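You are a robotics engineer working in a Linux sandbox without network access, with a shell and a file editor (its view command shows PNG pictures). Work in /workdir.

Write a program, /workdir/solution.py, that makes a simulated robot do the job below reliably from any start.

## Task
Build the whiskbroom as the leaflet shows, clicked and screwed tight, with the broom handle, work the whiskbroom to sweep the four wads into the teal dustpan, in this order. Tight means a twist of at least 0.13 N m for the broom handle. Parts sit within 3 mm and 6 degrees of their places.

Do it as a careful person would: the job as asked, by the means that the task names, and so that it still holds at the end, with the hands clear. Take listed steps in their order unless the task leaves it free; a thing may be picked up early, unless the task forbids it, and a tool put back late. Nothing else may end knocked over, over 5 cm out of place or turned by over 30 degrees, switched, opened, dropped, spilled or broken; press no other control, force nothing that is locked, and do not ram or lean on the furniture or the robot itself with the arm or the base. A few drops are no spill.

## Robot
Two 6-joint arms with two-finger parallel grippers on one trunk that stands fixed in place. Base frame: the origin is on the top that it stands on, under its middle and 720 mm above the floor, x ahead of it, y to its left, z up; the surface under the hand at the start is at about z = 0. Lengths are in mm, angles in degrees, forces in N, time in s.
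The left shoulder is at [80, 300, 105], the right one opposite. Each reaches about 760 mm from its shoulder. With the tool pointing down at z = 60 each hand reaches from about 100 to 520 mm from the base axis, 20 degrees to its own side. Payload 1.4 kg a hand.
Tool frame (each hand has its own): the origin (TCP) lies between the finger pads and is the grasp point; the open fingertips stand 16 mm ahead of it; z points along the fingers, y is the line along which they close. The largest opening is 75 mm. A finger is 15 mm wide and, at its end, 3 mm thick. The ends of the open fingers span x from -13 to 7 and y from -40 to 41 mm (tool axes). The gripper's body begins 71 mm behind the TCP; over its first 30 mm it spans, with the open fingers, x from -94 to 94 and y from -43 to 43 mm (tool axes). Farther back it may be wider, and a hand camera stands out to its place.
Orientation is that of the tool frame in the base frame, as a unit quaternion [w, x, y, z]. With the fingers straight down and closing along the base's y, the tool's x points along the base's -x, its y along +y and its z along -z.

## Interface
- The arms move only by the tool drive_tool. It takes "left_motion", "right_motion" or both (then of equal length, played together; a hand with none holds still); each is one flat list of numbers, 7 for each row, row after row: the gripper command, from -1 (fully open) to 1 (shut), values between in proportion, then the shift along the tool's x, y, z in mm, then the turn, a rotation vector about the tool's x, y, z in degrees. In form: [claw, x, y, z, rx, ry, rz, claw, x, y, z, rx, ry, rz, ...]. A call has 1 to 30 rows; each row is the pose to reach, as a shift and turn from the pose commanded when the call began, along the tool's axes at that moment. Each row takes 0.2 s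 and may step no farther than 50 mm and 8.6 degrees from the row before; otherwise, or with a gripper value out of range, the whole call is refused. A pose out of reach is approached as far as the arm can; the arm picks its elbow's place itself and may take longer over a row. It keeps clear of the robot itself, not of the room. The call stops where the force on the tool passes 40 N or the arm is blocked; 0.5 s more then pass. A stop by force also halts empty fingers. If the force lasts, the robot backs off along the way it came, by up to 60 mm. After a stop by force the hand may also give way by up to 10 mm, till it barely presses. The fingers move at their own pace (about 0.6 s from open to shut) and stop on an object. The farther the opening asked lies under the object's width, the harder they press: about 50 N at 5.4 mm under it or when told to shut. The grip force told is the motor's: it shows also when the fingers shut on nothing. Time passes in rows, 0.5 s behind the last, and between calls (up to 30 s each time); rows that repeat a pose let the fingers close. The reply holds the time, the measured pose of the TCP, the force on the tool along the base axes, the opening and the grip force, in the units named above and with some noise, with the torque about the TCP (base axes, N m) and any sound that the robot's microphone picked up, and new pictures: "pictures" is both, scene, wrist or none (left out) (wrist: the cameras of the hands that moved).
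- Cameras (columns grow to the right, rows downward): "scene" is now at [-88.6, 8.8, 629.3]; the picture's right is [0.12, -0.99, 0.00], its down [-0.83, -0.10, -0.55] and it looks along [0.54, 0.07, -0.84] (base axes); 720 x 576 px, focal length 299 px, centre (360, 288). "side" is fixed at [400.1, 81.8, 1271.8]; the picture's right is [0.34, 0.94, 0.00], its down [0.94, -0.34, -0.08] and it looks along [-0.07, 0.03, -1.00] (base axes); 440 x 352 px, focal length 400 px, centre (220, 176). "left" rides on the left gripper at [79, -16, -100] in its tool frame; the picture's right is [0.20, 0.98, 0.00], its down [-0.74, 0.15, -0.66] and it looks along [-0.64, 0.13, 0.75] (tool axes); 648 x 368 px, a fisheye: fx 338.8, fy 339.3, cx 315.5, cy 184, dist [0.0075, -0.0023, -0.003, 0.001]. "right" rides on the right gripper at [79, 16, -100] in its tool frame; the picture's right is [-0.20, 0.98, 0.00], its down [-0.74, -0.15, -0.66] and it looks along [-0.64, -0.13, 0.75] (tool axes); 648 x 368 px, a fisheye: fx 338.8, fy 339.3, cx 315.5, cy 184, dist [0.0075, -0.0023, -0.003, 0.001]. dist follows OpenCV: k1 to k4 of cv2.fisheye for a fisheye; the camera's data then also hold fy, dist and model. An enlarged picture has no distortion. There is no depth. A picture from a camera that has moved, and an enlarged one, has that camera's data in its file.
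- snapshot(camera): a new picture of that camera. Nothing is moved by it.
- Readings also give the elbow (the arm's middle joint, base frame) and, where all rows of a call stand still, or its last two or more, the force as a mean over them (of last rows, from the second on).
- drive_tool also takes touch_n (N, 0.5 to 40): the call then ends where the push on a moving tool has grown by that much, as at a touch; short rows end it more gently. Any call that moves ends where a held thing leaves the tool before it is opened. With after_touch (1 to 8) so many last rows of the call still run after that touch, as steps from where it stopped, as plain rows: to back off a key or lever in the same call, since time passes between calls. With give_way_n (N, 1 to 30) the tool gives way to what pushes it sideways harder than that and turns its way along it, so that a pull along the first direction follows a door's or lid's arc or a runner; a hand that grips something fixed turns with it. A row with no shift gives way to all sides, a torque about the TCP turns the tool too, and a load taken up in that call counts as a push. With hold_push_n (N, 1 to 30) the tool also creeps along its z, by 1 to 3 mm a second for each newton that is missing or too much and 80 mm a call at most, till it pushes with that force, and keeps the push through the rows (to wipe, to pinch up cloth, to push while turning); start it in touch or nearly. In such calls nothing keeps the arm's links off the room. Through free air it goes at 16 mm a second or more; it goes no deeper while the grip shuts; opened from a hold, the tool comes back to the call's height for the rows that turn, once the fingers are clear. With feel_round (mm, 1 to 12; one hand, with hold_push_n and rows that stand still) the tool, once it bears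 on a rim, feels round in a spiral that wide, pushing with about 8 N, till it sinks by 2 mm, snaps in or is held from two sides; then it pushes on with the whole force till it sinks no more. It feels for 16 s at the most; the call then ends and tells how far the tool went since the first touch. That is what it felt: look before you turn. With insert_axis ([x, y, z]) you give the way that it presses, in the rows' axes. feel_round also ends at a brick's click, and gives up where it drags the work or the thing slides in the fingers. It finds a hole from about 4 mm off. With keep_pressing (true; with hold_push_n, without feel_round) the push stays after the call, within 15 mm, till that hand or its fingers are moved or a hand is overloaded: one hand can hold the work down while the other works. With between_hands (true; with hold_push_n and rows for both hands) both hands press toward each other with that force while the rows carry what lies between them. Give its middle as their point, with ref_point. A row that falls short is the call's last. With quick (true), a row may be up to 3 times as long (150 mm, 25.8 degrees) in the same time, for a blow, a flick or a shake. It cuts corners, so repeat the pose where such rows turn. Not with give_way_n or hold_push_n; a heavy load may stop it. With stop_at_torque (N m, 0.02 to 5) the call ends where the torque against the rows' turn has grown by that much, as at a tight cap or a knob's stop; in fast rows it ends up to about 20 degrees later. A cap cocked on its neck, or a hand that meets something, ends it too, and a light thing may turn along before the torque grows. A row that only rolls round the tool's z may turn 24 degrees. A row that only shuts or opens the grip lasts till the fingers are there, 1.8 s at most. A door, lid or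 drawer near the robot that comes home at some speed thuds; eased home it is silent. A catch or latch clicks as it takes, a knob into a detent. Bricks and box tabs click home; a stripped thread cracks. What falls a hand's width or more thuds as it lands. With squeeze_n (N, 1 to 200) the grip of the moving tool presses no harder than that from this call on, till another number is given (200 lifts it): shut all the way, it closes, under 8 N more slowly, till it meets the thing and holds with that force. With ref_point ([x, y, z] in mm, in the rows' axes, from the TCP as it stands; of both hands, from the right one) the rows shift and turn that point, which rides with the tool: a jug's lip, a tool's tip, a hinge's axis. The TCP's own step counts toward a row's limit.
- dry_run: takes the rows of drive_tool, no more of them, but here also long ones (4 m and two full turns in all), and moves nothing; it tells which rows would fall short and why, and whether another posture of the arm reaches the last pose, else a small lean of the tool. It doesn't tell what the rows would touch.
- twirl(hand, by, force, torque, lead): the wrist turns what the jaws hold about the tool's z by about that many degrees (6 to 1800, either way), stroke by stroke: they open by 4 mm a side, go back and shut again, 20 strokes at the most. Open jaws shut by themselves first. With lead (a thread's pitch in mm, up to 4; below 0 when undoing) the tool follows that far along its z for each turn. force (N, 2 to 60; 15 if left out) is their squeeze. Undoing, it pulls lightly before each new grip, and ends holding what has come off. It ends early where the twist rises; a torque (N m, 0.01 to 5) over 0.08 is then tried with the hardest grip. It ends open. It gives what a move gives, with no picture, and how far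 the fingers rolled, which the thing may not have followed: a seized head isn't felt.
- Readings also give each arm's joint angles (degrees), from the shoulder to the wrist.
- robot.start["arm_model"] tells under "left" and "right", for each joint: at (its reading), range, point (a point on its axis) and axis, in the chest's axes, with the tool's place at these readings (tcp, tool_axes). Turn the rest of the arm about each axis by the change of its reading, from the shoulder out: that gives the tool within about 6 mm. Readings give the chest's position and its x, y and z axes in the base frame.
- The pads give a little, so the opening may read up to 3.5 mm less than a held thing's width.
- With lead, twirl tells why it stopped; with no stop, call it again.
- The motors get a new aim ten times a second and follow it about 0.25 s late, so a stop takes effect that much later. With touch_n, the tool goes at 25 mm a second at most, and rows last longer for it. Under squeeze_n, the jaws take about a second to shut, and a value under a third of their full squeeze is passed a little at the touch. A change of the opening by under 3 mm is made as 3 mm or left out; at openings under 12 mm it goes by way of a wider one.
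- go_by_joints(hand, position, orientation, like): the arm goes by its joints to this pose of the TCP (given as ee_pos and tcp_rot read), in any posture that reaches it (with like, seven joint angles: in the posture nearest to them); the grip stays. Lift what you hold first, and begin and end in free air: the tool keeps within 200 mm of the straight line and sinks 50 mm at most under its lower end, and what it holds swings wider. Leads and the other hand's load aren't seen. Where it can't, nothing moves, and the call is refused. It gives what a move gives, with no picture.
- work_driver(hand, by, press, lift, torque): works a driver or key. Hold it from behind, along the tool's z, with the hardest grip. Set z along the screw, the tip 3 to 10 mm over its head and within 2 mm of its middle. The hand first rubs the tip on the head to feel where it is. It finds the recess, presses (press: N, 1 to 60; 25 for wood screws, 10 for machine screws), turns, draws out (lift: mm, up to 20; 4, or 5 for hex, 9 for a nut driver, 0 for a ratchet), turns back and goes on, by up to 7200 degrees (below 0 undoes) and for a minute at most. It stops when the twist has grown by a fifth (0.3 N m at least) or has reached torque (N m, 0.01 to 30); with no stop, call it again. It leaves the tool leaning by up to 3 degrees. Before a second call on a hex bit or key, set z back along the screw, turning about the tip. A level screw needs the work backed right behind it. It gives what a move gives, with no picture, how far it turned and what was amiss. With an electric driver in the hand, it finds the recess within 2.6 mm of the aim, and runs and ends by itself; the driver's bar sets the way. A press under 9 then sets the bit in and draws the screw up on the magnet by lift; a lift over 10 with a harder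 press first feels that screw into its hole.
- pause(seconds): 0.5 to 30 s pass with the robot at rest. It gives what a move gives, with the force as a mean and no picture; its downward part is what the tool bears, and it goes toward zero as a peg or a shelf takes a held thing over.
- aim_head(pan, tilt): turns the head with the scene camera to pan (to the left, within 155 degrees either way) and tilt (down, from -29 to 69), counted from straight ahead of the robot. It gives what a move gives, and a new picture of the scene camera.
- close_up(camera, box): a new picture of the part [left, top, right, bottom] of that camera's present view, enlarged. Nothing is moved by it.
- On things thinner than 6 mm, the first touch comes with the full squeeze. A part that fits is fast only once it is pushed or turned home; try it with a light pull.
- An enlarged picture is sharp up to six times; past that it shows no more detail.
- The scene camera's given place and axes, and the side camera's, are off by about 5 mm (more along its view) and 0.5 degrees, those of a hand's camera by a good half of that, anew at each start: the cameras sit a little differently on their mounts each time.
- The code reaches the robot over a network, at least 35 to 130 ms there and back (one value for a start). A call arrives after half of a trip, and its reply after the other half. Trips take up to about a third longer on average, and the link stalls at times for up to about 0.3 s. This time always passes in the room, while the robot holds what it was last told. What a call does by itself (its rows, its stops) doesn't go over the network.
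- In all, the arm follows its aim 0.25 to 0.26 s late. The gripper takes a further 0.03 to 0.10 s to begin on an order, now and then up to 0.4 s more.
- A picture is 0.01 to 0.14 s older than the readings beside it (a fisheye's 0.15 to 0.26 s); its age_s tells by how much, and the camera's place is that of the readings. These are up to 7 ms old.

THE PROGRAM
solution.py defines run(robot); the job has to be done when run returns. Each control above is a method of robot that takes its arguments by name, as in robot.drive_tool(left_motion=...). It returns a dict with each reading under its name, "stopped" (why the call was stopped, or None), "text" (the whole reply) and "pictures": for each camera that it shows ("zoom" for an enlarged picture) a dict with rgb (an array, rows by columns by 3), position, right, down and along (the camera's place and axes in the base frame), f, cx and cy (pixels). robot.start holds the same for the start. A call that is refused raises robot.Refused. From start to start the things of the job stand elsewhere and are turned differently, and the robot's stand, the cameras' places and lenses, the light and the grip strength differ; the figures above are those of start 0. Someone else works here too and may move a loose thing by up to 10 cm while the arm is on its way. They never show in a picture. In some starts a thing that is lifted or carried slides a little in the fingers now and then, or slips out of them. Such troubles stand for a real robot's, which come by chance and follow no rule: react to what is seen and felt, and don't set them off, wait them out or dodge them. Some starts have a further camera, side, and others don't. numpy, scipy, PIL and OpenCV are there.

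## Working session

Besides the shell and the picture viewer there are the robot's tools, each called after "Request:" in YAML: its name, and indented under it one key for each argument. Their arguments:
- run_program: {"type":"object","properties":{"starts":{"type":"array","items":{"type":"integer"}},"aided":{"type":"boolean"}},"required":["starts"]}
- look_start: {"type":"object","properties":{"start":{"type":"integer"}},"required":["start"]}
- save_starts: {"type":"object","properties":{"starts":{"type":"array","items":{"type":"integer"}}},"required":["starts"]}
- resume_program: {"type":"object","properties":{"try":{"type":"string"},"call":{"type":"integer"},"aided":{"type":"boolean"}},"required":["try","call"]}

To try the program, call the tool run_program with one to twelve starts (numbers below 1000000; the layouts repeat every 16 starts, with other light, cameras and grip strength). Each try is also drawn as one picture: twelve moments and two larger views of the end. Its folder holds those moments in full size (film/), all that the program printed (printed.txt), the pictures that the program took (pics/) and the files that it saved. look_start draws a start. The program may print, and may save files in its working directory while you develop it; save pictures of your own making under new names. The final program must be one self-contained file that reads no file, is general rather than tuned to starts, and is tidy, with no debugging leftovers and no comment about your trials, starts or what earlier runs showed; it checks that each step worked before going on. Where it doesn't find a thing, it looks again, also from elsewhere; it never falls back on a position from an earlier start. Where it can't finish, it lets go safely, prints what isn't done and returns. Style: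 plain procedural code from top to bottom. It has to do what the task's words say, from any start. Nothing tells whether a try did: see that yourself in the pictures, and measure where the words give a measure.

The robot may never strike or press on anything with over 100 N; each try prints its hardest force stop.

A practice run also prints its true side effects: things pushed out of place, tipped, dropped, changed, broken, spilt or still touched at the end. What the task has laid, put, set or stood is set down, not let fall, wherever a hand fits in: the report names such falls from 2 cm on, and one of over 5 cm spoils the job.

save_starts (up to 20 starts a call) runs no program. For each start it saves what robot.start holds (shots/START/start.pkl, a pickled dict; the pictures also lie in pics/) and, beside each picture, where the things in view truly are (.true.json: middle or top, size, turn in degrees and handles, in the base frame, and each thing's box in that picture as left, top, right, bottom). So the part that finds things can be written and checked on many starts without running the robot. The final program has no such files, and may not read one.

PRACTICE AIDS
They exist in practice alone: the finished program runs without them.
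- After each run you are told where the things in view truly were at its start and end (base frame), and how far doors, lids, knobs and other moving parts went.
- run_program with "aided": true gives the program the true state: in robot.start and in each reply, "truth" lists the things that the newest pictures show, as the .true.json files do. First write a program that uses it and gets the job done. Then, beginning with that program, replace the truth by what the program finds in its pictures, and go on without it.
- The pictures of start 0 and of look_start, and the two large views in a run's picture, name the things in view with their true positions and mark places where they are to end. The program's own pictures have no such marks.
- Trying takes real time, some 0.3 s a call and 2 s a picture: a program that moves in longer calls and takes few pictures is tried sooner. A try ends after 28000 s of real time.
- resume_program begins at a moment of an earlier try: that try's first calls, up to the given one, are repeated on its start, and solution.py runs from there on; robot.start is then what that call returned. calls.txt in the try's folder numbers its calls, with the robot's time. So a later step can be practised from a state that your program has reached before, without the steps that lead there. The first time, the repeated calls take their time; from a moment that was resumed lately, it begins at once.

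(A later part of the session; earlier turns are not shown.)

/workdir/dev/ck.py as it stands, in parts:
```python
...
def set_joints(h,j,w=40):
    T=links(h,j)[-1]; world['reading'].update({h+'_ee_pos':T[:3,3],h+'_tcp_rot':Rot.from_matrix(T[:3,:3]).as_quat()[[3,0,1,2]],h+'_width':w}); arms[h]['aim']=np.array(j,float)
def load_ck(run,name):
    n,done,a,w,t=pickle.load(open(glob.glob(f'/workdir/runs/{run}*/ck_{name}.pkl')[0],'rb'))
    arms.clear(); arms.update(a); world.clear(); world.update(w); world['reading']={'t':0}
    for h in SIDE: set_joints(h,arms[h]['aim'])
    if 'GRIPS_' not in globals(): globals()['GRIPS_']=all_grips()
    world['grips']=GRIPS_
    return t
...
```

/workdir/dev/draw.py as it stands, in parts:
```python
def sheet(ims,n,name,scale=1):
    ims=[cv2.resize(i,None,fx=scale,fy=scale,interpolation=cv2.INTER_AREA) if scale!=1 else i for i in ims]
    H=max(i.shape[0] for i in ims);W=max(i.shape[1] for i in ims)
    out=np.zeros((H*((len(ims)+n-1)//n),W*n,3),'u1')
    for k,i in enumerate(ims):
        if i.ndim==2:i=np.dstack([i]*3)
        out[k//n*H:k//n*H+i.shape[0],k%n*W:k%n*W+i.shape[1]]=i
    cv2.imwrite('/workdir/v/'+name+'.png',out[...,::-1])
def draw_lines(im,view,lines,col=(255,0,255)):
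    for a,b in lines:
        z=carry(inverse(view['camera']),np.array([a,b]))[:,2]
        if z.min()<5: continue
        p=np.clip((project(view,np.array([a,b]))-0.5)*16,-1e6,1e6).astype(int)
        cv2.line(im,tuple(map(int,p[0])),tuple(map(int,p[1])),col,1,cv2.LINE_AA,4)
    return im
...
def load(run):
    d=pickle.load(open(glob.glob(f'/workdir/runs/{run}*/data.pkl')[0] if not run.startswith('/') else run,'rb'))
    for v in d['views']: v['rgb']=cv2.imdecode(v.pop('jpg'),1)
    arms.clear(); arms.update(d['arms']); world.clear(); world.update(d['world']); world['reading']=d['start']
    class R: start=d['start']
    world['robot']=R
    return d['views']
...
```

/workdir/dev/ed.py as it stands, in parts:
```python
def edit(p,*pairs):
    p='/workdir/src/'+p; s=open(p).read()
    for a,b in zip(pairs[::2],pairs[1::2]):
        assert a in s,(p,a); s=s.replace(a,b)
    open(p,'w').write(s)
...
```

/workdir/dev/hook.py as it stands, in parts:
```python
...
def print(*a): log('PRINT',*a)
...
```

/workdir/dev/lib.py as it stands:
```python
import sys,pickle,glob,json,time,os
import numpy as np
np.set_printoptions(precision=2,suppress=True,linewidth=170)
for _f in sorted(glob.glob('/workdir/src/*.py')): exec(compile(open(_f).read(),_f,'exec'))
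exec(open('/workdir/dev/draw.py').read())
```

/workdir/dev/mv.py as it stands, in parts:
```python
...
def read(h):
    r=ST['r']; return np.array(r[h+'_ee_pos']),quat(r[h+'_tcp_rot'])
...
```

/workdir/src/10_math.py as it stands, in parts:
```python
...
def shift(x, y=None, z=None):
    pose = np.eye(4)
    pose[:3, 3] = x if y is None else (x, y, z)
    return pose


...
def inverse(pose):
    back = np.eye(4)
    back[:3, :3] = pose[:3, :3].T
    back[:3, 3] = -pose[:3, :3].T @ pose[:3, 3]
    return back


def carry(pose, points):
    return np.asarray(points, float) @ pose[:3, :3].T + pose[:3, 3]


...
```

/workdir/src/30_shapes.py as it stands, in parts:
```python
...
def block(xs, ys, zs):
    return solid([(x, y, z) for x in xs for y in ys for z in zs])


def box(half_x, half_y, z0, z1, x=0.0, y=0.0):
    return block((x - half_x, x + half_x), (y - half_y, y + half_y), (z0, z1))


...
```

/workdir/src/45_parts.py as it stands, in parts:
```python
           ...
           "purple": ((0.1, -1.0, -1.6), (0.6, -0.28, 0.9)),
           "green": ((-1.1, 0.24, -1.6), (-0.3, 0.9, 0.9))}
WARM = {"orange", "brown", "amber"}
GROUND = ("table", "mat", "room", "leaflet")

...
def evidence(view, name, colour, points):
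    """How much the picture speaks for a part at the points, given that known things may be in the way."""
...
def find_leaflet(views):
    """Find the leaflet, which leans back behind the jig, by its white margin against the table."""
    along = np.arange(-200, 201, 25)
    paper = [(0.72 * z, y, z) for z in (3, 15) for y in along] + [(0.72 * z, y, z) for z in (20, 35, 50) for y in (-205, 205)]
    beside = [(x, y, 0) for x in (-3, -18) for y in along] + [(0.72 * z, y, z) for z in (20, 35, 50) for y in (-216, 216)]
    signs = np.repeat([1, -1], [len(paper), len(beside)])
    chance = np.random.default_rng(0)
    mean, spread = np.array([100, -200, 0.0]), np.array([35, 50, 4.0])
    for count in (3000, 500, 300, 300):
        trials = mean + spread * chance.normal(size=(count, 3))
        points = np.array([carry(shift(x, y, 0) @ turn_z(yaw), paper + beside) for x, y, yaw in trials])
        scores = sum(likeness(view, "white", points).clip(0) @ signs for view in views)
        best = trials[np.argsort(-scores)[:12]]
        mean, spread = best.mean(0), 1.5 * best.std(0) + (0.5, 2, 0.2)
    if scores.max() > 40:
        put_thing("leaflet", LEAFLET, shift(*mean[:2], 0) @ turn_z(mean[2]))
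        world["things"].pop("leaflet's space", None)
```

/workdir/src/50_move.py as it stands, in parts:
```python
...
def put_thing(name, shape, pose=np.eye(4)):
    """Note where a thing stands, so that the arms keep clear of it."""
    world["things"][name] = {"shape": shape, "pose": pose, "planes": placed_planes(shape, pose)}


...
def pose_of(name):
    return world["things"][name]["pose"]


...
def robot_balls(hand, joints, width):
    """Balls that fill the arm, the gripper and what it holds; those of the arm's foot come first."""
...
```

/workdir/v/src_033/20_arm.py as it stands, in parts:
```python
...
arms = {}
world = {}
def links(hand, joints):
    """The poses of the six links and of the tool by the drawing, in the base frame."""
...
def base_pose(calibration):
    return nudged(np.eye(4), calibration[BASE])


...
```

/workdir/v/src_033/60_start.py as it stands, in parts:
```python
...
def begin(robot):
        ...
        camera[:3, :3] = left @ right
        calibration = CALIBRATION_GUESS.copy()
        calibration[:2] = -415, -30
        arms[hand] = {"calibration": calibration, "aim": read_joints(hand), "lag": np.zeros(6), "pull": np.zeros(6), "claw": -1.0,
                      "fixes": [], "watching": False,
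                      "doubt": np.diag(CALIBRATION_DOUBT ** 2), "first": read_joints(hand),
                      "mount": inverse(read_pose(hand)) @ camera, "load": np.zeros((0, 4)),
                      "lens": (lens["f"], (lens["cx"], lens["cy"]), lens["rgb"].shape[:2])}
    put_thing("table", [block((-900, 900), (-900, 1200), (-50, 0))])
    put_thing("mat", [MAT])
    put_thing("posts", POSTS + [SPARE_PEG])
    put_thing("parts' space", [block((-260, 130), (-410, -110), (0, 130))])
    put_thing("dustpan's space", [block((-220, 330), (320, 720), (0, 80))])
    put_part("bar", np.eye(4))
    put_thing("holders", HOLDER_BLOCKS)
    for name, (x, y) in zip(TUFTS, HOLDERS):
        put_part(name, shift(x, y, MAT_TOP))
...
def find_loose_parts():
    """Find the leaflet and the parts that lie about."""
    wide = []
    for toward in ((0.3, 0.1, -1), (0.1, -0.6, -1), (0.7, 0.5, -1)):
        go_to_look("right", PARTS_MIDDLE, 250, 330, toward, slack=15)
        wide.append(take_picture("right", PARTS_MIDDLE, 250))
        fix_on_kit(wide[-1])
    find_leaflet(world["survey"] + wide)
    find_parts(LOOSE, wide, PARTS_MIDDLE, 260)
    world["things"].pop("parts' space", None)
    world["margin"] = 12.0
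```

```bash
cd /workdir; cat src/30_shapes.py; ls runs | tail -20; cat dev/ck.py; cat dev/p8.py | head -40
```

```text
# ---------------------------------------------------------------- shapes
# A solid is a convex body: its corners, its planes and its edges with the two faces at each.


def solid(corners):
    corners = np.asarray(corners, float)
    hull = ConvexHull(corners)
    edges, faces = [], []
    for i, triangle in enumerate(hull.simplices):
        for k, j in enumerate(hull.neighbors[i]):
            if j > i and hull.equations[i, :3] @ hull.equations[j, :3] < 0.9999:
                edges.append(corners[np.delete(triangle, k)])
                faces.append(hull.equations[[i, j], :3])
    return {"corners": corners[hull.vertices], "planes": np.unique(hull.equations.round(5), axis=0),
            "edges": np.array(edges), "faces": np.array(faces)}


def block(xs, ys, zs):
    return solid([(x, y, z) for x in xs for y in ys for z in zs])


def box(half_x, half_y, z0, z1, x=0.0, y=0.0):
    return block((x - half_x, x + half_x), (y - half_y, y + half_y), (z0, z1))


def circle(radius, z, sides=24):
    a = np.arange(sides) * 2 * np.pi / sides
    return np.c_[radius * np.cos(a), radius * np.sin(a), np.full(sides, z)]


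def drum(*rings, sides=24):
    """A round solid through rings given as (radius, z)."""
    return solid(np.vstack([circle(radius, z, sides) for radius, z in rings]))


def outline(points):
    """The edges of a closed polygon."""
    points = np.asarray(points, float)
    return np.stack([points, np.roll(points, -1, 0)], 1)


def rectangle(half_x, half_y, z, x=0.0, y=0.0):
    return outline([(x + a * half_x, y + b * half_y, z) for a, b in ((-1, -1), (1, -1), (1, 1), (-1, 1))])


def placed_planes(shape, pose):
    """The planes of each solid of a shape that stands at a pose."""
    out = []
    for body in shape:
        normals = body["planes"][:, :3] @ pose[:3, :3].T
        out.append(np.c_[normals, body["planes"][:, 3] - normals @ pose[:3, 3]])
    return out


def ray_span(planes, origin, rays):
    """How far along each ray it enters and leaves a solid."""
    slope = rays @ planes[:, :3].T
    slope[np.abs(slope) < 1e-9] = 1e-9
    t = -(planes[:, :3] @ origin + planes[:, 3]) / slope
    return np.where(slope < 0, t, -1e9).max(1), np.where(slope > 0, t, 1e9).min(1)


def hidden(solids, eye, points, depth=0.7):
    """Which points lie behind one of the solids as seen from the eye."""
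    far = np.linalg.norm(points - eye, axis=1)
    rays = (points - eye) / far[:, None]
    out = np.zeros(len(points), bool)
    for planes in solids:
        enter, leave = ray_span(planes, eye, rays)
        out |= np.minimum(leave, far) - np.maximum(enter, 0) > depth
    return out


def gaps(solids, points):
    """About how far each point is from the nearest of the solids; below zero inside one."""
    firsts = np.cumsum([0] + [len(planes) for planes in solids[:-1]])
    planes = np.vstack(solids)
    return np.maximum.reduceat(points @ planes[:, :3].T + planes[:, 3], firsts, axis=1).min(1)


def finger_shape(width, side, pad=0.0):
    """One finger in the tool's frame: a plate that is given by x, thickness and z of its corners."""
    pieces = (((6.5, 3, 15.5), (-6.5, 3, 15.5), (-55, 18, -38), (-55, 25, -69), (9.5, 25, -69), (8, 14, -30)),
              ((-55, 18, -38), (-94, 24, -51), (-94, 25, -69), (-55, 25, -69)))
    return [solid([(x + math.copysign(pad, x), side * (width / 2 + y), z + pad)
                   for x, thick, z in piece for y in (-pad, thick + pad)]) for piece in pieces]


def gripper_shape(width, pad=1.5):
    return [block((-96, 9), (-46, 46), (-200, -60))] + finger_shape(width, 1, pad) + finger_shape(width, -1, pad)


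UPPER_ARM = box(32, 32, 0, 264)
FOREARM = box(30, 30, 0, 270, x=-60)

# The kit.
MAT_TOP = 9.3
BAR_TOP = 101.0
HOLDER_TOP = 41.3
SLOTS = [25.5 * (i - 2.5) for i in range(6)]
HOLDERS = [(x, y) for x in (-150, -40) for y in (155, 215, 275)]
MAT = box(119.8, 299.6, 0, MAT_TOP, x=-90.1)
POSTS = [box(23.8, 8.85, MAT_TOP, 97, y=y) for y in (-88.85, 88.85)]
HOLDER_BLOCKS = [box(12, 16.8, MAT_TOP, HOLDER_TOP, x, y) for x, y in HOLDERS]
BAR = [box(15, 88, 89, BAR_TOP)]
BAR_LINES = np.vstack([rectangle(15, 88, BAR_TOP)] + [rectangle(5.9, 10.85, BAR_TOP, y=y) for y in SLOTS])
GRID_LINES = np.array([[(-30.4 + 50 * i, -295, MAT_TOP), (-30.4 + 50 * i, 295, MAT_TOP)] for i in range(-3, 2)]
                      + [[(-205, 29.6 + 50 * i, MAT_TOP), (25, 29.6 + 50 * i, MAT_TOP)] for i in range(-6, 6)])
MAT_LINES = rectangle(119.8, 299.6, MAT_TOP, x=-90.1)
HANDLE_PEG = (-95, -190, MAT_TOP)
SPARE_PEG = box(8, 8, MAT_TOP, 21, -95, -265)
LEAFLET = [solid([(x, y, z) for x, z in ((-9, 0), (183, 270), (198, 0), (198, 270)) for y in (-217, 217)])]

# The parts, each with its origin in the middle of its underside as it stands in the broom.
TUFT = [solid(np.vstack([box(5.45, 11.75, 1, 2)["corners"], box(4.75, 10.05, 70, 70.7)["corners"]])), box(5.8, 10.7, 70.7, 84.3),
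        solid(np.vstack([box(9, 12.2, 84.3, 95.5)["corners"], box(7.5, 10.7, 96, 97)["corners"]]))]
SHOULDER = [solid([(x, side * y, z) for x in (-15, 15) for side in (-1, 1)
                   for y, z in ((83, 0), (83, 16), (69, 26.5), (16, 47.7))]),
            drum((12, 47.7), (12, 54)), drum((5, 54), (5, 74.8), (3.8, 76), sides=12)]
COLLAR = [drum((14.5, 0), (14.5, 12))]
HANDLE = [drum((10.5, 0), (10.5, 59.8)), drum((8.5, 59.8), (8.5, 113.7), (7.25, 115))]
SLEEVE = [drum((12.6, 0), (12.6, 47))]
RING = shift(0, 0, 19) @ turn_y(90)
CAP = [drum((12.5, 0), (12.5, 11.5), (10.5, 13.5)),
       {**solid(carry(RING, drum((6.8, -1.75), (7.75, 0), (6.8, 1.75), sides=16)["corners"])), "ring": True}]
BRISTLE_REACH = 76.0
BROOM_IN_JIG = shift(0, 0, 16.7)
BROOM = [solid(body["corners"] + (0, 0, seat - 16.7)) for shape, seat in (
    (SHOULDER[:2], 101), (BAR, 0), ([box(6, BRISTLE_REACH, 0.7, 72.3)], 16.7), (COLLAR, 155), (HANDLE[:1], 167.5),
    (SLEEVE, 227.3), (CAP[:1], 274.7), ([drum((7.75, 13.5), (7.75, 26.7), sides=8)], 274.7)) for body in shape]

# The dustpan has its origin under the middle of its back wall and its mouth toward x.
LIP, CREST, PAN_INSIDE = 130.0, 87.0, 91.5
PAN_HANDLE = shift(0, 0, 41) @ turn_y(-84.3)
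PAN = [block((-2, CREST), (-94, 94), (0, 3)),
       solid([(x, y, z) for x, z in ((LIP, 0), (CREST, 0), (CREST, 7.6)) for y in (-94, 94)]),
       block((-2.2, 0.3), (-94, 94), (0, 48)),
       *(solid([(x, side * y, z) for x, z in ((-2, 0), (-2, 48), (49, 48), (119, 3), (119, 0)) for y in (PAN_INSIDE, 94)])
         for side in (-1, 1)),
       solid(carry(PAN_HANDLE, drum((9.5, 0), (11.5, 40), (10.5, 116), (5, 128), sides=12)["corners"]))]
WAD = [drum((8, 0), (15, 8), (15, 19), (8, 27), sides=8)]


def holes(radius, *heights):
    return np.vstack([outline(circle(radius, z, 16)) for z in heights])


def part(shape, colours, lines=np.zeros((0, 2, 3)), lying=()):
    """What a thing looks like: its solids with their colours, further lines on it, and how it may rest."""
    corners = np.vstack([body["corners"] for body in shape])
    centre = (corners.min(0) + corners.max(0)) / 2
    rests = [tip @ shift(-centre) for tip in [np.eye(4), *lying]]
    return {"shape": shape, "colours": colours, "lines": lines, "centre": centre,
            "radius": np.linalg.norm(corners - centre, axis=1).max(),
            "rests": [shift(0, 0, -carry(rest, corners)[:, 2].min()) @ rest for rest in rests]}


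TUFTS = [f"tuft {i + 1}" for i in range(6)]
WADS = [f"{colour} wad" for colour in ("amber", "red", "purple", "green")]
PARTS = {"bar": part(BAR, ["orange"], BAR_LINES[4:]),
         "shoulder": part(SHOULDER, ["orange"] * 3, rectangle(10.7, 78, 0), [turn_y(90)]),
         "collar": part(COLLAR, ["teal"], holes(5.8, 0, 12), [turn_y(90)]),
         "handle": part(HANDLE, ["white"] * 2, lying=[turn_y(91)]),
         "sleeve": part(SLEEVE, ["black"], holes(9.1, 0, 47), [turn_y(90)]),
         "cap": part(CAP, ["teal"] * 2, holes(9.1, 0),
                     [turn_y(tip) @ turn_z(spin) for tip in (90, 124) for spin in (0, 45, 90, 135)]),
         **{name: part(TUFT, ["brown", "black", "black"], lying=[turn_y(88), turn_x(90)]) for name in TUFTS},
         "broom": part(BROOM, ["orange"] * 3 + ["brown", "teal", "white", "black", "teal", "teal"],
                       lying=[turn_y(90), turn_y(-90)]),
         "dustpan": part(PAN, ["teal", "slate"] + ["teal"] * 4),
         **{name: part(WAD, name.split()[:1]) for name in WADS}}


029_start100
030_start100
031_start0
031_start13
031_start3
032_start100
033_start112
033_start115
033_start121
033_start122
033_start123
033_start125
034_start0
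035_start0
036_start128
036_start130
036_start131
036_start137
036_start139
036_start141
exec(open('/workdir/dev/lib.py').read())
from scipy.spatial.transform import Rotation as Rot
def set_joints(h,j,w=40):
    T=links(h,j)[-1]; world['reading'].update({h+'_ee_pos':T[:3,3],h+'_tcp_rot':Rot.from_matrix(T[:3,:3]).as_quat()[[3,0,1,2]],h+'_width':w}); arms[h]['aim']=np.array(j,float)
def load_ck(run,name):
    n,done,a,w,t=pickle.load(open(glob.glob(f'/workdir/runs/{run}*/ck_{name}.pkl')[0],'rb'))
    arms.clear(); arms.update(a); world.clear(); world.update(w); world['reading']={'t':0}
    for h in SIDE: set_joints(h,arms[h]['aim'])
    if 'GRIPS_' not in globals(): globals()['GRIPS_']=all_grips()
    world['grips']=GRIPS_
    return t
def tf(T): return 'h%.0f l%.0f %s'%(heading(T[:3,2]),angle_between(T[:3,2],-UP),'lo' if T[2,0]<0 else 'hi')
exec(open('dev/ck.py').read())
LAY=pickle.load(open('v/lay.pkl','rb'))
def set_layout(s):
    load_ck('027_start100','cap'); T=LAY[s]; b=T['bristle bar']; K=inverse(shift(*b['centre'][:2],0)@turn_z(wrap(b['yaw']+90,180)))
    for h in SIDE:
        c=arms[h]['calibration']; c[:6]=change_between(np.eye(4),K); c[OFFSET]=0; set_joints(h,PARKED[h])
    put_room('left')
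    for k in ("dustpan's space","leaflet's space",'leaflet',*world['built']): world['things'].pop(k,0)
    t=T['teal dustpan']; put_part('dustpan',K@shift(*t['centre'][:2],0)@turn_z(t['yaw']))
    o=np.array(T['orange tissue wad']['centre'])
    for n,d in zip(WADS,((0,0,0),(-85,-5,0),(-5,75,0),(-90,75,0))):
        k=n.replace('amber','orange').replace(' ',' tissue '); c=T[k]['centre'] if k in T else o+d
        put_part(n,K@shift(*c[:2],0))
    return K
def hold_broom(h0,L):
    G=leaning((0,0,170),h0,L)@shift(0,0,-6); arms['left']['held']='broom',inverse(G); arms['left']['load']=balls(carry(inverse(G),skin(BROOM,9)),0); set_joints('left',PARKED['left'],20); return G
def simulate(G):
    out=''
    for k in range(8):
        w=wad_places()
        if work_left(w).sum()==0: return out+' DONE'
        t=time.time(); S=plan_stroke(G)
        if S is None: return out+' NONE %s'%w.round()
        R=inverse(pose_of('dustpan'))@S; m=flat(R[:,:3,3]); h=np.unwrap(np.angle(flat(R[:,:3,0])))
        if ((m[1]-m[0])/np.exp(1j*h[0])).real<0: h+=np.pi
        _,e=push_wads(m[None],h[None],w)
        for n,p in zip(WADS,e[0]): put_part(n,pose_of('dustpan')@shift(p.real,p.imag,0))
        out+=' [%d in, %.1fs]'%((work_left(e[0])==0).sum(),time.time()-t)
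    return out+' MANY'
if __name__=='__main__':
  for h0,L in ((20,66),(5,66)):
    for s in range(16):
        set_layout(s); G=hold_broom(h0,L); print(h0,s,'jig room',round(min(joint_room(rough_joints('left',shift(0,0,z)@BROOM_IN_JIG@G)) for z in (0,100))),simulate(G))
```

```bash
cd /workdir; cp -r src /tmp/src_before_fix; cat dev/lib.py | head -50; cat dev/q2.py; cat dev/q3.py; python - <<'E'
import pickle
L=pickle.load(open('v/lay.pkl','rb'))
for s in range(16):
    T=L[s]; print(s,T['bristle bar']['centre'],T['bristle bar']['yaw'],{k.split()[-1]:[round(x) for x in T[k]['centre'][:2]] for k in ('broom shoulder','grip sleeve','broom collar','hanging cap') if k in T})
E
```

```text
import sys,pickle,glob,json,time,os
import numpy as np
np.set_printoptions(precision=2,suppress=True,linewidth=170)
for _f in sorted(glob.glob('/workdir/src/*.py')): exec(compile(open(_f).read(),_f,'exec'))
exec(open('/workdir/dev/draw.py').read())
exec(open('dev/ck.py').read())
LAY=pickle.load(open('v/lay.pkl','rb'))
def tuft_layout(s,seed):
    load_ck('033_start112','ready'); T=LAY[s]; b=T['bristle bar']; K=inverse(shift(*b['centre'][:2],0)@turn_z(wrap(b['yaw']+90,180)))
    r=np.random.default_rng(seed)
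    for h in SIDE:
        c=arms[h]['calibration']; c[:6]=change_between(np.eye(4),K); c[OFFSET]=r.normal(size=6)*(0,.5,.7,2.5,2,2.5)*(seed>0); set_joints(h,PARKED[h])
    put_room('left')
    for k in ["leaflet's space",'leaflet']+LOOSE: world['things'].pop(k,0)
if __name__=='__main__':
  for run in glob.glob('runs/033*')+glob.glob('runs/027*'):
    try:
        load_ck(run[5:],'tuft6' if '033' in run and '115' not in run else 'ready'); print(run,arms['left']['calibration'][OFFSET],arms['left']['calibration'][SAG],arms['right']['calibration'][OFFSET])
    except Exception as e: print(run,e)
  load_ck('033_start112','tuft6'); name='tuft 3'; ways=world['grips'][name]
  here=station(pose_of(name),shift(0,0,45)); goal=seat_station(name)
  A,B=hopeful_costs('left',name,here),hopeful_costs('left',name,goal)
  for g in range(len(ways['tools'])):
    if np.isfinite(A[:,g].min()) or np.isfinite(B[:,g].min()):
        if ways['weak'][g]: continue
        t0,t1=A[:,g].argmin(),B[:,g].argmin(); a=here['pose']@ways['twins'][t0]@ways['tools'][g]; b=goal['pose']@ways['twins'][t1]@ways['tools'][g]
        if ways['costs'][g]-angle_between(a[:3,2],-UP)/40<1: print(ways['widths'][g],tf(a),'%.1f %.1f'%(A[t0,g],crowding('left',name,here,a,ways['widths'][g])),'|',tf(b),'%.1f %.1f'%(B[t1,g],crowding('left',name,goal,b,ways['widths'][g])),rough_joints('left',a).round(),rough_joints('left',shift(0,0,92)@b).round())
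exec(open('dev/q2.py').read().split("if __name__")[0])
spare_stations=lambda name:[station(shift(0,0,900))]
SLOT_OF = dict(zip(TUFTS, (2,1,0,3,4,5))); ORDER=TUFTS
for s in eval(sys.argv[1]):
  for seed in (1,2):
    tuft_layout(s,seed+10*s*(seed>0)); out=[]
    for name in ORDER[:6]:
        for hand in ('left','right') if name in TUFTS[:3] else ('left',):
            try:
                tool,w,pose,at,c=plan_move(hand,name,station(pose_of(name),shift(0,0,45)),seat_station(name)); out.append(f"{name[-1]}{hand[0]} {tf(tool)} {c:.0f}")
            except Trouble as e: out.append(f'{name[-1]}{hand[0]} ---')
        put_part(name,shift(0,SLOTS[SLOT_OF[name]],16.7))
    print(s,seed,'|'.join(out),flush=True)
0 [395.0, 41.0, 95.0] -92.0 {'shoulder': [374, -171], 'sleeve': [232, -142], 'collar': [467, -158], 'cap': [268, -225]}
1 [392.0, 36.0, 95.0] -89.0 {'shoulder': [381, -177], 'sleeve': [458, -228], 'collar': [246, -154], 'cap': [253, -307]}
2 [365.0, 40.0, 95.0] -90.0 {'shoulder': [350, -173], 'sleeve': [197, -178], 'collar': [418, -165], 'cap': [335, -289]}
3 [432.0, 39.0, 95.0] -91.0 {'shoulder': [435, -205], 'sleeve': [365, -240], 'collar': [286, -171], 'cap': [276, -287]}
4 [448.0, 29.0, 95.0] -83.0 {'shoulder': [460, -184], 'sleeve': [300, -188], 'collar': [506, -135], 'cap': [394, -270]}
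5 [415.0, 40.0, 95.0] -90.0 {'shoulder': [392, -272], 'sleeve': [293, -205], 'collar': [279, -319], 'cap': [231, -193]}
6 [402.0, 38.0, 95.0] -89.0 {'shoulder': [235, -283], 'sleeve': [340, -225], 'collar': [236, -156], 'cap': [406, -138]}
7 [415.0, 40.0, 95.0] -90.0 {'shoulder': [400, -173], 'sleeve': [226, -138], 'collar': [420, -303], 'cap': [304, -274]}
8 [465.0, 40.0, 95.0] -90.0 {'shoulder': [478, -187], 'sleeve': [278, -144], 'collar': [399, -291], 'cap': [342, -199]}
9 [415.0, 40.0, 95.0] -90.0 {'shoulder': [400, -173], 'sleeve': [294, -259], 'collar': [343, -339], 'cap': [474, -138]}
10 [408.0, 56.0, 95.0] -89.0 {'shoulder': [251, -133], 'sleeve': [465, -206], 'collar': [390, -324], 'cap': [338, -350]}
11 [448.0, -8.0, 95.0] -93.0 {'shoulder': [437, -206], 'sleeve': [422, -350], 'collar': [275, -251], 'cap': [332, -313]}
12 [366.0, 36.0, 95.0] -94.0 {'shoulder': [335, -175], 'sleeve': [452, -194], 'collar': [278, -211], 'cap': [372, -344]}
13 [465.0, -10.0, 95.0] -90.0 {'shoulder': [441, -255], 'sleeve': [429, -397], 'collar': [346, -377], 'cap': [284, -343]}
14 [444.0, 14.0, 95.0] -86.0 {'shoulder': [442, -200], 'sleeve': [355, -369], 'collar': [513, -233], 'cap': [288, -353]}
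15 [415.0, 40.0, 95.0] -90.0 {'shoulder': [391, -268], 'sleeve': [312, -323], 'collar': [417, -149], 'cap': [253, -328]}
```

```bash
cd /workdir; cat dev/sv.py; cat dev/draw.py; ls runs/036_start137; python - <<'E'
import pickle,glob
for r in sorted(glob.glob('runs/036*')+glob.glob('runs/033*')):
    try:
        D=pickle.load(open(r+'/data.pkl','rb')); print(r,[(v['n'],v['hand'][0]) for v in D['views'][:17]])
    except Exception as e: print(r,e)
E
```

```text
# sv RUN first-call last-call [scale] [cols] [raw]: views with overlays
exec(open('dev/lib.py').read())
V=load(sys.argv[1]); a,b=int(sys.argv[2]),int(sys.argv[3]); ims=[]
for v in V:
    if a<=v['n']<=b and (v['f']>480 or 'wide' in sys.argv):
        im=v['rgb'].copy()
        if 'raw' not in sys.argv:
            for n,p in v['things'].items():
                if n in PARTS: draw_part(im,v,n,p,(0,255,0))
            if 'held' in v: draw_part(im,v,*v['held'])
        cv2.putText(im,f"{v['n']} {v['hand']} {v.get('tag','')}",(5,25),0,.8,(255,255,0),2); ims.append(im)
sheet(ims,int(sys.argv[5]) if len(sys.argv)>5 else 3,'a',float(sys.argv[4]) if len(sys.argv)>4 else .6); print(len(ims))
def sheet(ims,n,name,scale=1):
    ims=[cv2.resize(i,None,fx=scale,fy=scale,interpolation=cv2.INTER_AREA) if scale!=1 else i for i in ims]
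    H=max(i.shape[0] for i in ims);W=max(i.shape[1] for i in ims)
    out=np.zeros((H*((len(ims)+n-1)//n),W*n,3),'u1')
    for k,i in enumerate(ims):
        if i.ndim==2:i=np.dstack([i]*3)
        out[k//n*H:k//n*H+i.shape[0],k%n*W:k%n*W+i.shape[1]]=i
    cv2.imwrite('/workdir/v/'+name+'.png',out[...,::-1])
def draw_lines(im,view,lines,col=(255,0,255)):
    for a,b in lines:
        z=carry(inverse(view['camera']),np.array([a,b]))[:,2]
        if z.min()<5: continue
        p=np.clip((project(view,np.array([a,b]))-0.5)*16,-1e6,1e6).astype(int)
        cv2.line(im,tuple(map(int,p[0])),tuple(map(int,p[1])),col,1,cv2.LINE_AA,4)
    return im
def ortho(view,origin,u,v,half,s=4,grid=10,gain=1.0):
    """picture resampled on the plane origin+a*u+b*v; a to the right, b up"""
    hu,hv=half if hasattr(half,'__len__') else (half,half)
    A,B=np.meshgrid(np.arange(-hu,hu,1/s),np.arange(hv,-hv,-1/s))
    P=np.asarray(origin,float)+A[...,None]*np.asarray(u,float)+B[...,None]*np.asarray(v,float)
    px=(project(view,P)-0.5).astype('f4')
    im=cv2.remap(view['rgb'],px[...,0],px[...,1],cv2.INTER_CUBIC)
    if gain!=1: im=(255*(im/255.)**(1/gain)).astype('u1')
    if grid:
        for a in np.arange(-(hu//grid)*grid,hu,grid):
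            for b in np.arange(-(hv//grid)*grid,hv,grid):
                cv2.circle(im,(int(round((a+hu)*s)),int(round((hv-b)*s))),2 if a==0 and b==0 else 1,(255,0,0) if a==0 or b==0 else (0,255,0),-1)
    return im
def revive(v):
    v['log']=np.log(cv2.GaussianBlur(v['rgb'].astype(np.float32),(0,0),0.8)+20); return v
def load(run):
    d=pickle.load(open(glob.glob(f'/workdir/runs/{run}*/data.pkl')[0] if not run.startswith('/') else run,'rb'))
    for v in d['views']: v['rgb']=cv2.imdecode(v.pop('jpg'),1)
    arms.clear(); arms.update(d['arms']); world.clear(); world.update(d['world']); world['reading']=d['start']
    class R: start=d['start']
    world['robot']=R
    return d['views']
def draw_part(im,view,name,pose,col=(255,0,255)):
    L=visible_lines(name,pose,view['camera'][:3,3])[0]; own=placed_planes(PARTS[name]['shape'],pose)
    return draw_lines(im,view,L[~hidden(own,view['camera'][:3,3],L.mean(1))],col)
def around(view,im,p,r,size=216):
    c=project(view,np.asarray(p,float)); h=r*view['f']/length(p-view['camera'][:3,3])
    s=size/2/h; return cv2.warpAffine(im,np.array([[s,0,size/2-s*c[0]],[0,s,size/2-s*c[1]]]),(size,size),flags=cv2.INTER_AREA)
calls.txt
ck_collar.pkl
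ck_handle.pkl
ck_ready.pkl
ck_shoulder.pkl
ck_tuft1.pkl
ck_tuft2.pkl
ck_tuft3.pkl
ck_tuft4.pkl
ck_tuft5.pkl
ck_tuft6.pkl
data.pkl
film
film.png
log.txt
pics
printed.txt
solution.py
runs/033_start112 [(5, 'l'), (8, 'l'), (11, 'l'), (15, 'l'), (18, 'l'), (22, 'l'), (26, 'r'), (29, 'r'), (32, 'r'), (35, 'r'), (38, 'r'), (41, 'r'), (44, 'r'), (48, 'r'), (51, 'r'), (58, 'l'), (67, 'r')]
runs/033_start115 [(5, 'l'), (8, 'l'), (11, 'l'), (14, 'l'), (17, 'l'), (20, 'l'), (24, 'r'), (28, 'r'), (31, 'r'), (34, 'r'), (38, 'r'), (41, 'r'), (44, 'r'), (48, 'r'), (51, 'r'), (57, 'l'), (66, 'r')]
runs/033_start121 [Errno 2] No such file or directory: 'runs/033_start121/data.pkl'
runs/033_start122 [(5, 'l'), (8, 'l'), (12, 'l'), (15, 'l'), (18, 'l'), (21, 'l'), (25, 'r'), (28, 'r'), (32, 'r'), (35, 'r'), (38, 'r'), (41, 'r'), (44, 'r'), (47, 'r'), (50, 'r'), (56, 'l'), (65, 'r')]
runs/033_start123 [Errno 2] No such file or directory: 'runs/033_start123/data.pkl'
runs/033_start125 [Errno 2] No such file or directory: 'runs/033_start125/data.pkl'
runs/036_start128 [(5, 'l'), (8, 'l'), (11, 'l'), (14, 'l'), (17, 'l'), (20, 'l'), (24, 'r'), (27, 'r'), (30, 'r'), (33, 'r'), (36, 'r'), (39, 'r'), (42, 'r'), (46, 'r'), (49, 'r'), (55, 'l'), (64, 'r')]
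runs/036_start130 [(5, 'l'), (8, 'l'), (11, 'l'), (15, 'l'), (19, 'l'), (22, 'l'), (26, 'r'), (29, 'r'), (32, 'r'), (35, 'r'), (38, 'r'), (41, 'r'), (45, 'r'), (48, 'r'), (51, 'r'), (57, 'l'), (66, 'r')]
runs/036_start131 [(5, 'l'), (8, 'l'), (11, 'l'), (14, 'l'), (18, 'l'), (21, 'l'), (26, 'r'), (30, 'r'), (33, 'r'), (36, 'r'), (39, 'r'), (42, 'r'), (45, 'r'), (49, 'r'), (52, 'r'), (58, 'l'), (67, 'r')]
runs/036_start137 [(5, 'l'), (8, 'l'), (12, 'l'), (15, 'l'), (18, 'l'), (22, 'l'), (26, 'r'), (29, 'r'), (33, 'r'), (36, 'r'), (39, 'r'), (43, 'r'), (46, 'r'), (50, 'r'), (53, 'r'), (56, 'r'), (57, 'r')]
runs/036_start139 [(5, 'l'), (8, 'l'), (11, 'l'), (14, 'l'), (17, 'l'), (20, 'l'), (24, 'r'), (28, 'r'), (31, 'r'), (34, 'r'), (37, 'r'), (40, 'r'), (43, 'r'), (46, 'r'), (49, 'r'), (55, 'l'), (63, 'r')]
runs/036_start141 [(5, 'l'), (9, 'l'), (13, 'l'), (16, 'l'), (19, 'l'), (22, 'l'), (26, 'r'), (30, 'r'), (34, 'r'), (38, 'r'), (41, 'r'), (44, 'r'), (47, 'r'), (50, 'r'), (53, 'r'), (59, 'l'), (68, 'r')]
```

```bash
cd /workdir; cat > dev/s1.py <<'E'
exec(open('dev/lib.py').read())
ims=[]
for run in sys.argv[1:]:
    V=load(run); R=[v for v in V if v['hand']=='right'][:9]
    base=base_pose(arms['right']['calibration'])
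    for v in R[6:9]:
        im=v['rgb'].copy()
        for y,c in((-455,(255,0,0)),(-500,(0,0,255))):
            xs=np.arange(100,700,50); draw_lines(im,v,carry(base,np.array([[(x,y,0),(x+25,y,0)] for x in xs])),c)
        ims.append(cv2.resize(im,None,fx=400/im.shape[1],fy=400/im.shape[1],interpolation=cv2.INTER_AREA))
sheet(ims,3,'a')
E
python dev/s1.py 036_start137 036_start139 036_start130
```

```text
(no output)
```

View /workdir/v/a.png

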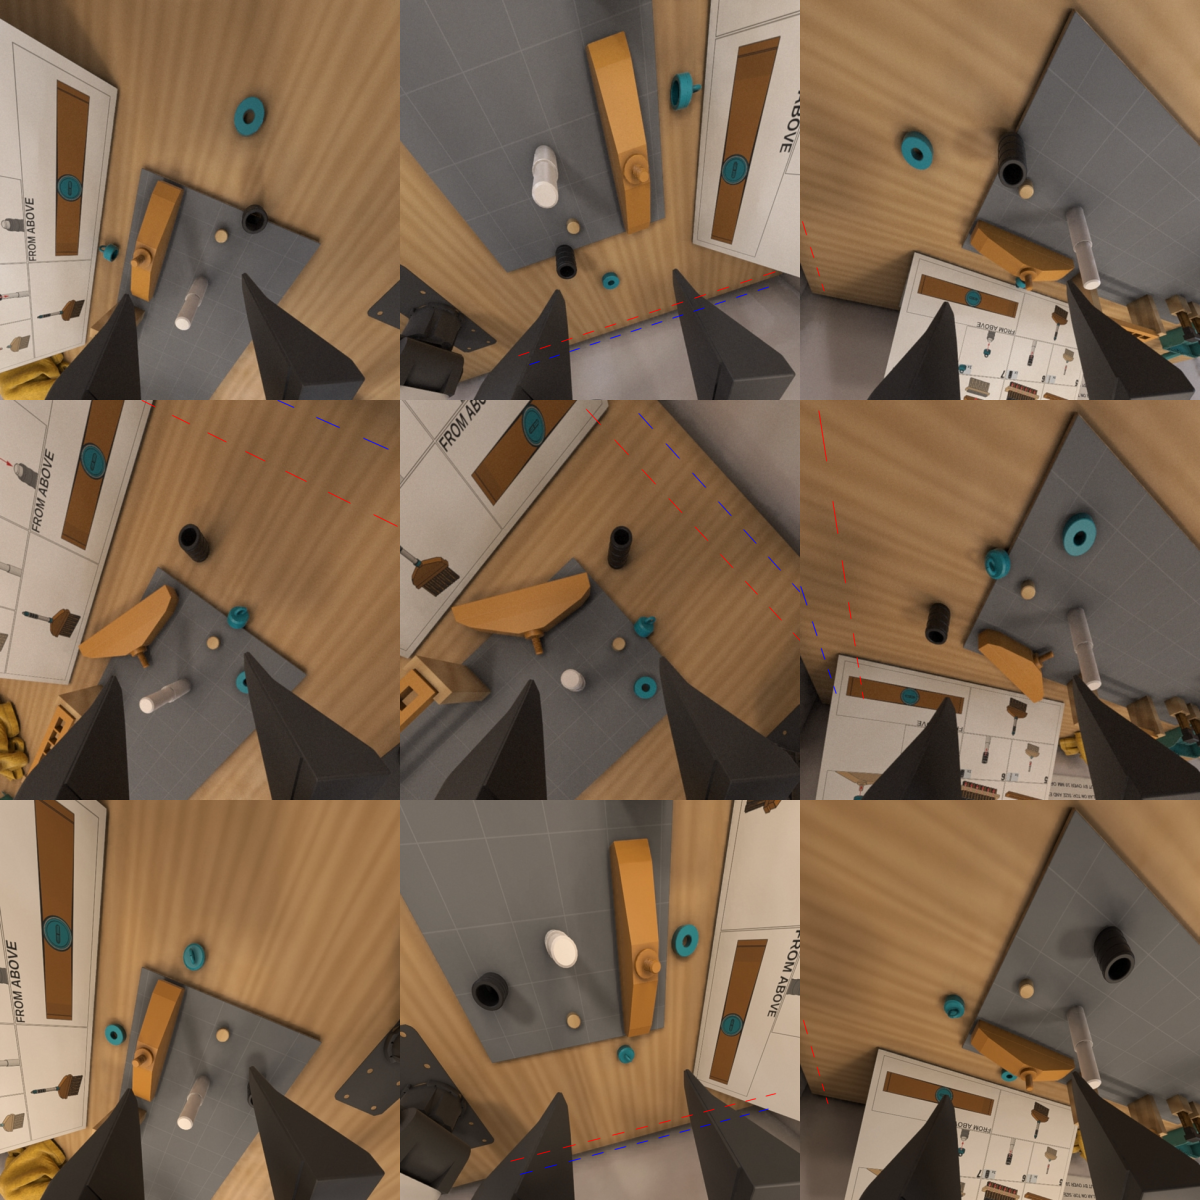

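```bash
cd /workdir; cat > /tmp/f1.py <<'E'
exec(open('dev/ed.py').read())
edit('45_parts.py','''           "green": ((-1.1, 0.24, -1.6), (-0.3, 0.9, 0.9))}''','''           "green": ((-1.1, 0.24, -1.6), (-0.3, 0.9, 0.9)),
           "wood": ((0.1, 0.2, -2.5), (0.6, 1.1, 1.2))}''','GROUND = ("table", "mat", "room", "leaflet")','GROUND = ("table", "mat", "room", "wall", "leaflet")')
edit('45_parts.py','''        world["things"].pop("leaflet's space", None)
''','''        world["things"].pop("leaflet's space", None)


def find_wall(views):
    """Move the wall on the right out as far as the pictures show the table top to reach."""
    ys = np.arange(-400, -640, -4)
    points = carry(pose_of("room"), [(x, y, 0) for y in ys for x in range(250, 451, 20)])
    wood = sum(evidence(view, "wall", "wood", points) for view in views).reshape(len(ys), -1).sum(1)
    put_thing("wall", WALL, pose_of("room") @ shift(0, min(NEAREST_WALL, ys[np.cumsum(wood).argmax()] + 10), 0))
''')
edit('30_shapes.py','''
# The parts, each''','''WALL = [block((-300, 800), (-100, 0), (0, 900))]
NEAREST_WALL = -450

# The parts, each''')
edit('60_start.py','''block((-900, 1200), (0, 900)), block((-300, 800), (-600, -500), (0, 900)),
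                       box(30, 30, 0, 700), box(55, 55, 0, 40)], base)'''.replace('block((-900','(-900'),'''(-900, 1200), (0, 900)), box(30, 30, 0, 700), box(55, 55, 0, 40)], base)
    put_thing("wall", WALL, base @ shift(0, NEAREST_WALL, 0))''','''    find_leaflet(world["survey"] + wide)
''','''    find_leaflet(world["survey"] + wide)
    find_wall(wide)
''')
E
python /tmp/f1.py; sed -n 45,56p src/60_start.py
cat > dev/s2.py <<'E'
exec(open('dev/lib.py').read())
for run in sorted(glob.glob('runs/03[3-6]*')+glob.glob('runs/031*')+glob.glob('runs/027*')):
    if not os.path.exists(run+'/data.pkl'): continue
    V=load(run[5:]); R=[v for v in V if v['hand']=='right'][6:9]
    if len(V)<15 or V[0]['n']>8: continue
    views=R
    for k in list(world['things']):
        if k not in('room','table','mat'): del world['things'][k]
    ys = np.arange(-400, -640, -4)
    points = carry(pose_of("room"), [(x, y, 0) for y in ys for x in range(250, 451, 20)])
    wood = sum(evidence(view, "wall", "wood", points) for view in views).reshape(len(ys), -1).sum(1)
    print(run,int(run.split('start')[1])%16,ys[np.cumsum(wood).argmax()],wood[::3].round().astype(int))
E
python dev/s2.py
```

```text
def put_room(hand):
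    """Note the fixed surroundings and the space behind the jig, which are known from the robot's foot."""
    base = base_pose(arms[hand]["calibration"])
    first = arms[hand]["first"]
    base[:3, 3] += tool_at(hand, first)[:3, 3] - carry(base, links(hand, first)[-1][:3, 3])
    jig = inverse(base)[0, 3]
    put_thing("room", [block((jig + 290, 900), (-900, 1200), (0, 900)), box(30, 30, 0, 700), box(55, 55, 0, 40)], base)
    put_thing("wall", WALL, base @ shift(0, NEAREST_WALL, 0))
    put_thing("edge's space", [block((-300, 900), (770, 900), (0, 20))], base)
    put_thing("cloth's space", [solid([(jig + x, y, z) for x, z in ((95, 0), (95, 70), (200, 115), (290, 115), (290, 0))
runs/027_start100 4 -484 [27 26 25 22 15 13 10  0 -9 -8 -8 -7 -7 -7 -6 -6 -6 -6 -5 -5]
runs/027_start105 9 -484 [ 31  27  22  17  14  12  11   6 -11 -11 -11 -11 -11 -11 -11 -11 -11 -11 -11 -11]
runs/027_start106 10 -484 [ 22  18  15  12  11  11  11  10 -10  -7  -4  -1   0   0   0   0   0   0   0   0]
runs/027_start96 0 -484 [ 27  23  19  17  13  11  11   6 -11 -11  -9  -6  -4  -2   0   0   0   0   0   0]
runs/027_start99 3 -484 [ 30  25  19  15  14  12  11   6 -11 -11 -11 -11 -11 -11 -11 -11 -11 -11 -11 -11]Traceback (most recent call last):
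  File "/workdir/dev/s2.py", line 11, in <module>
    wood = sum(evidence(view, "wall", "wood", points) for view in views).reshape(len(ys), -1).sum(1)
           ^^^^^^^^^^^^^^^^^^^^^^^^^^^^^^^^^^^^^^^^^^^^^^^^^^^^^^^^^^^^^^^^^^^^^
AttributeError: 'int' object has no attribute 'reshape'
```

```bash
cd /workdir; sed -i 's/if len(V)<15 or V\[0\]\[.n.\]>8: continue/if len(V)<15 or V[0]["n"]>8 or len(R)<3: continue/' dev/s2.py; python dev/s2.py
```

```text
runs/027_start100 4 -484 [27 26 25 22 15 13 10  0 -9 -8 -8 -7 -7 -7 -6 -6 -6 -6 -5 -5]
runs/027_start105 9 -484 [ 31  27  22  17  14  12  11   6 -11 -11 -11 -11 -11 -11 -11 -11 -11 -11 -11 -11]
runs/027_start106 10 -484 [ 22  18  15  12  11  11  11  10 -10  -7  -4  -1   0   0   0   0   0   0   0   0]
runs/027_start96 0 -484 [ 27  23  19  17  13  11  11   6 -11 -11  -9  -6  -4  -2   0   0   0   0   0   0]
runs/027_start99 3 -484 [ 30  25  19  15  14  12  11   6 -11 -11 -11 -11 -11 -11 -11 -11 -11 -11 -11 -11]
runs/033_start112 0 -484 [ 29  25  21  17  15  12  11  10 -11 -11 -11  -8  -3   0   0   0   0   0   0   0]
runs/033_start115 3 -480 [ 30  29  28  27  24  22  19  -1 -13 -12 -11 -11 -10 -10 -10 -10 -10 -10 -10 -10]
runs/033_start122 10 -484 [ 24  20  14  11  10  10  11  10 -10 -10 -10 -11 -11 -11 -11 -11 -11 -11 -11 -11]
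runs/036_start128 0 -484 [ 28  25  21  17  14  11  11   7 -11 -11 -11  -8  -3   0   0   0   0   0   0   0]
runs/036_start130 2 -484 [ 27  25  23  19  16  12  11  10 -11 -11 -11 -11 -11 -11 -11 -11 -11 -11 -11 -11]
runs/036_start131 3 -484 [ 31  28  24  21  18  14  12  10 -10 -10 -11 -11 -11 -11 -11 -11 -11 -11 -11 -11]
runs/036_start137 9 -484 [ 29  27  24  17  14  11  11   6 -11 -11 -11 -11 -11 -11 -11 -11 -11 -11 -11 -11]
runs/036_start139 11 -532 [ 32  31  31  31  30  30  28  25  21  16  14  11 -11 -10  -9  -9  -8  -7  -6  -4]
runs/036_start141 13 -532 [25 26 26 28 30 28 26 22 18 14 10  4 -9 -8 -7 -7 -6 -5 -5 -4]
```

```bash
cd /workdir; grep -n "STOP" runs/036*/log.txt | cut -c1-260; cat dev/r4.py
```

```text
runs/036_start137/log.txt:98:[306 t=514 cpu=51] STOP stopped in row 16 (right hand): the arm was blocked (forearm on something outside); the commanded pose is now  [array([-31.,   4., 144.,  16.,  26.,  88.])]
# r4 RUN ck a b: motions between calls a and b with clearances
exec(open('dev/ck.py').read())
run,ck,a,b=sys.argv[1],sys.argv[2],int(sys.argv[3]),int(sys.argv[4])
load_ck(run,ck); d=pickle.load(open(glob.glob(f'runs/{run}*/data.pkl')[0],'rb'))
for h,n,aim,row,j,F,M,stop in d['forces']:
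    if n<=b: set_joints(h,j,30)
    if a<=n<=b:
        A,B=robot_balls('left',read_joints('left'),30),robot_balls('right',read_joints('right'),30); D=cdist(A[:,:3],B[:,:3])-A[:,3:]-B[:,3]
        T=tool_at(h,j); print(h,n,'aim',aim.round(),'err',(j-aim).round(1),'tool',T[:3,3].round(),tf(T),'F',np.round(F),'arms gap %.0f'%D.min(),np.unravel_index(D.argmin(),D.shape)[0],D.argmin()%len(B),stop and stop[:30])
```

```bash
cd /workdir; python - <<'E'
exec(open('dev/ck.py').read())
load_ck('036_start137','handle')
room=pose_of('room'); d=pickle.load(open('runs/036_start137/data.pkl','rb'))
for h,n,aim,row,j,F,M,stop in d['forces']:
    if stop:
        set_joints(h,j,30); B=robot_balls(h,j,30); P=carry(inverse(room),B[:,:3]); k=(P[:,1]-B[:,3]).argsort()[:4]
        print(n,j,[(i,P[i].round(),B[i,3]) for i in k],F)
        L=links(h,j); print('elbow drawn',L[2][:3,3],'forearm',carry(L[2],(-60,0,30)),carry(L[2],(-60,0,245)))
E
sed -n 92,100p runs/036_start137/log.txt | cut -c1-300
```

```text
306 [-30.87   3.76 143.54  16.48  25.97  88.23] [(np.int64(18), array([ 253., -425.,  162.]), np.float64(42.0)), (np.int64(44), array([ 260., -433.,  128.]), np.float64(32.0)), (np.int64(16), array([ 244., -420.,  198.]), np.float64(45.0)), (np.int64(15), array([ 228., -411.,  227.]), np.float64(45.0))] [2.7, 0.0, 0.3]
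elbow drawn [  92.04 -319.16  368.33] forearm [ 149.29 -353.38  375.49] [ 248.96 -412.98  194.56]
[306 t=514 cpu=51] KEY the right forearm leant on something, up to 38 N 
[306 t=514 cpu=51] KEY hardest press of base, trunk or arm so far 37 N
[306 t=514 cpu=51] KEY stops so far 1
[306 t=514 cpu=51] KEY stopped in row 16 (right hand) the arm was blocked (forearm on something outside); the commanded pose is now the measured one
[306 t=514 cpu=51] TEXT the right forearm leant on something, up to 38 N
[306 t=514 cpu=51] TEXT hardest press of base, trunk or arm so far: 37 N
[306 t=514 cpu=51] STOP stopped in row 16 (right hand): the arm was blocked (forearm on something outside); the commanded pose is now  [array([-31.,   4., 144.,  16.,  26.,  88.])]
[306 t=514 cpu=51] PRINT the right arm did not get through: stopped in row 16 (right hand): the arm was blocked (forearm on something outside); the commanded pose is now the measured one
[307 t=515 cpu=51] KEY the right forearm leant on something, up to 6 N 
```

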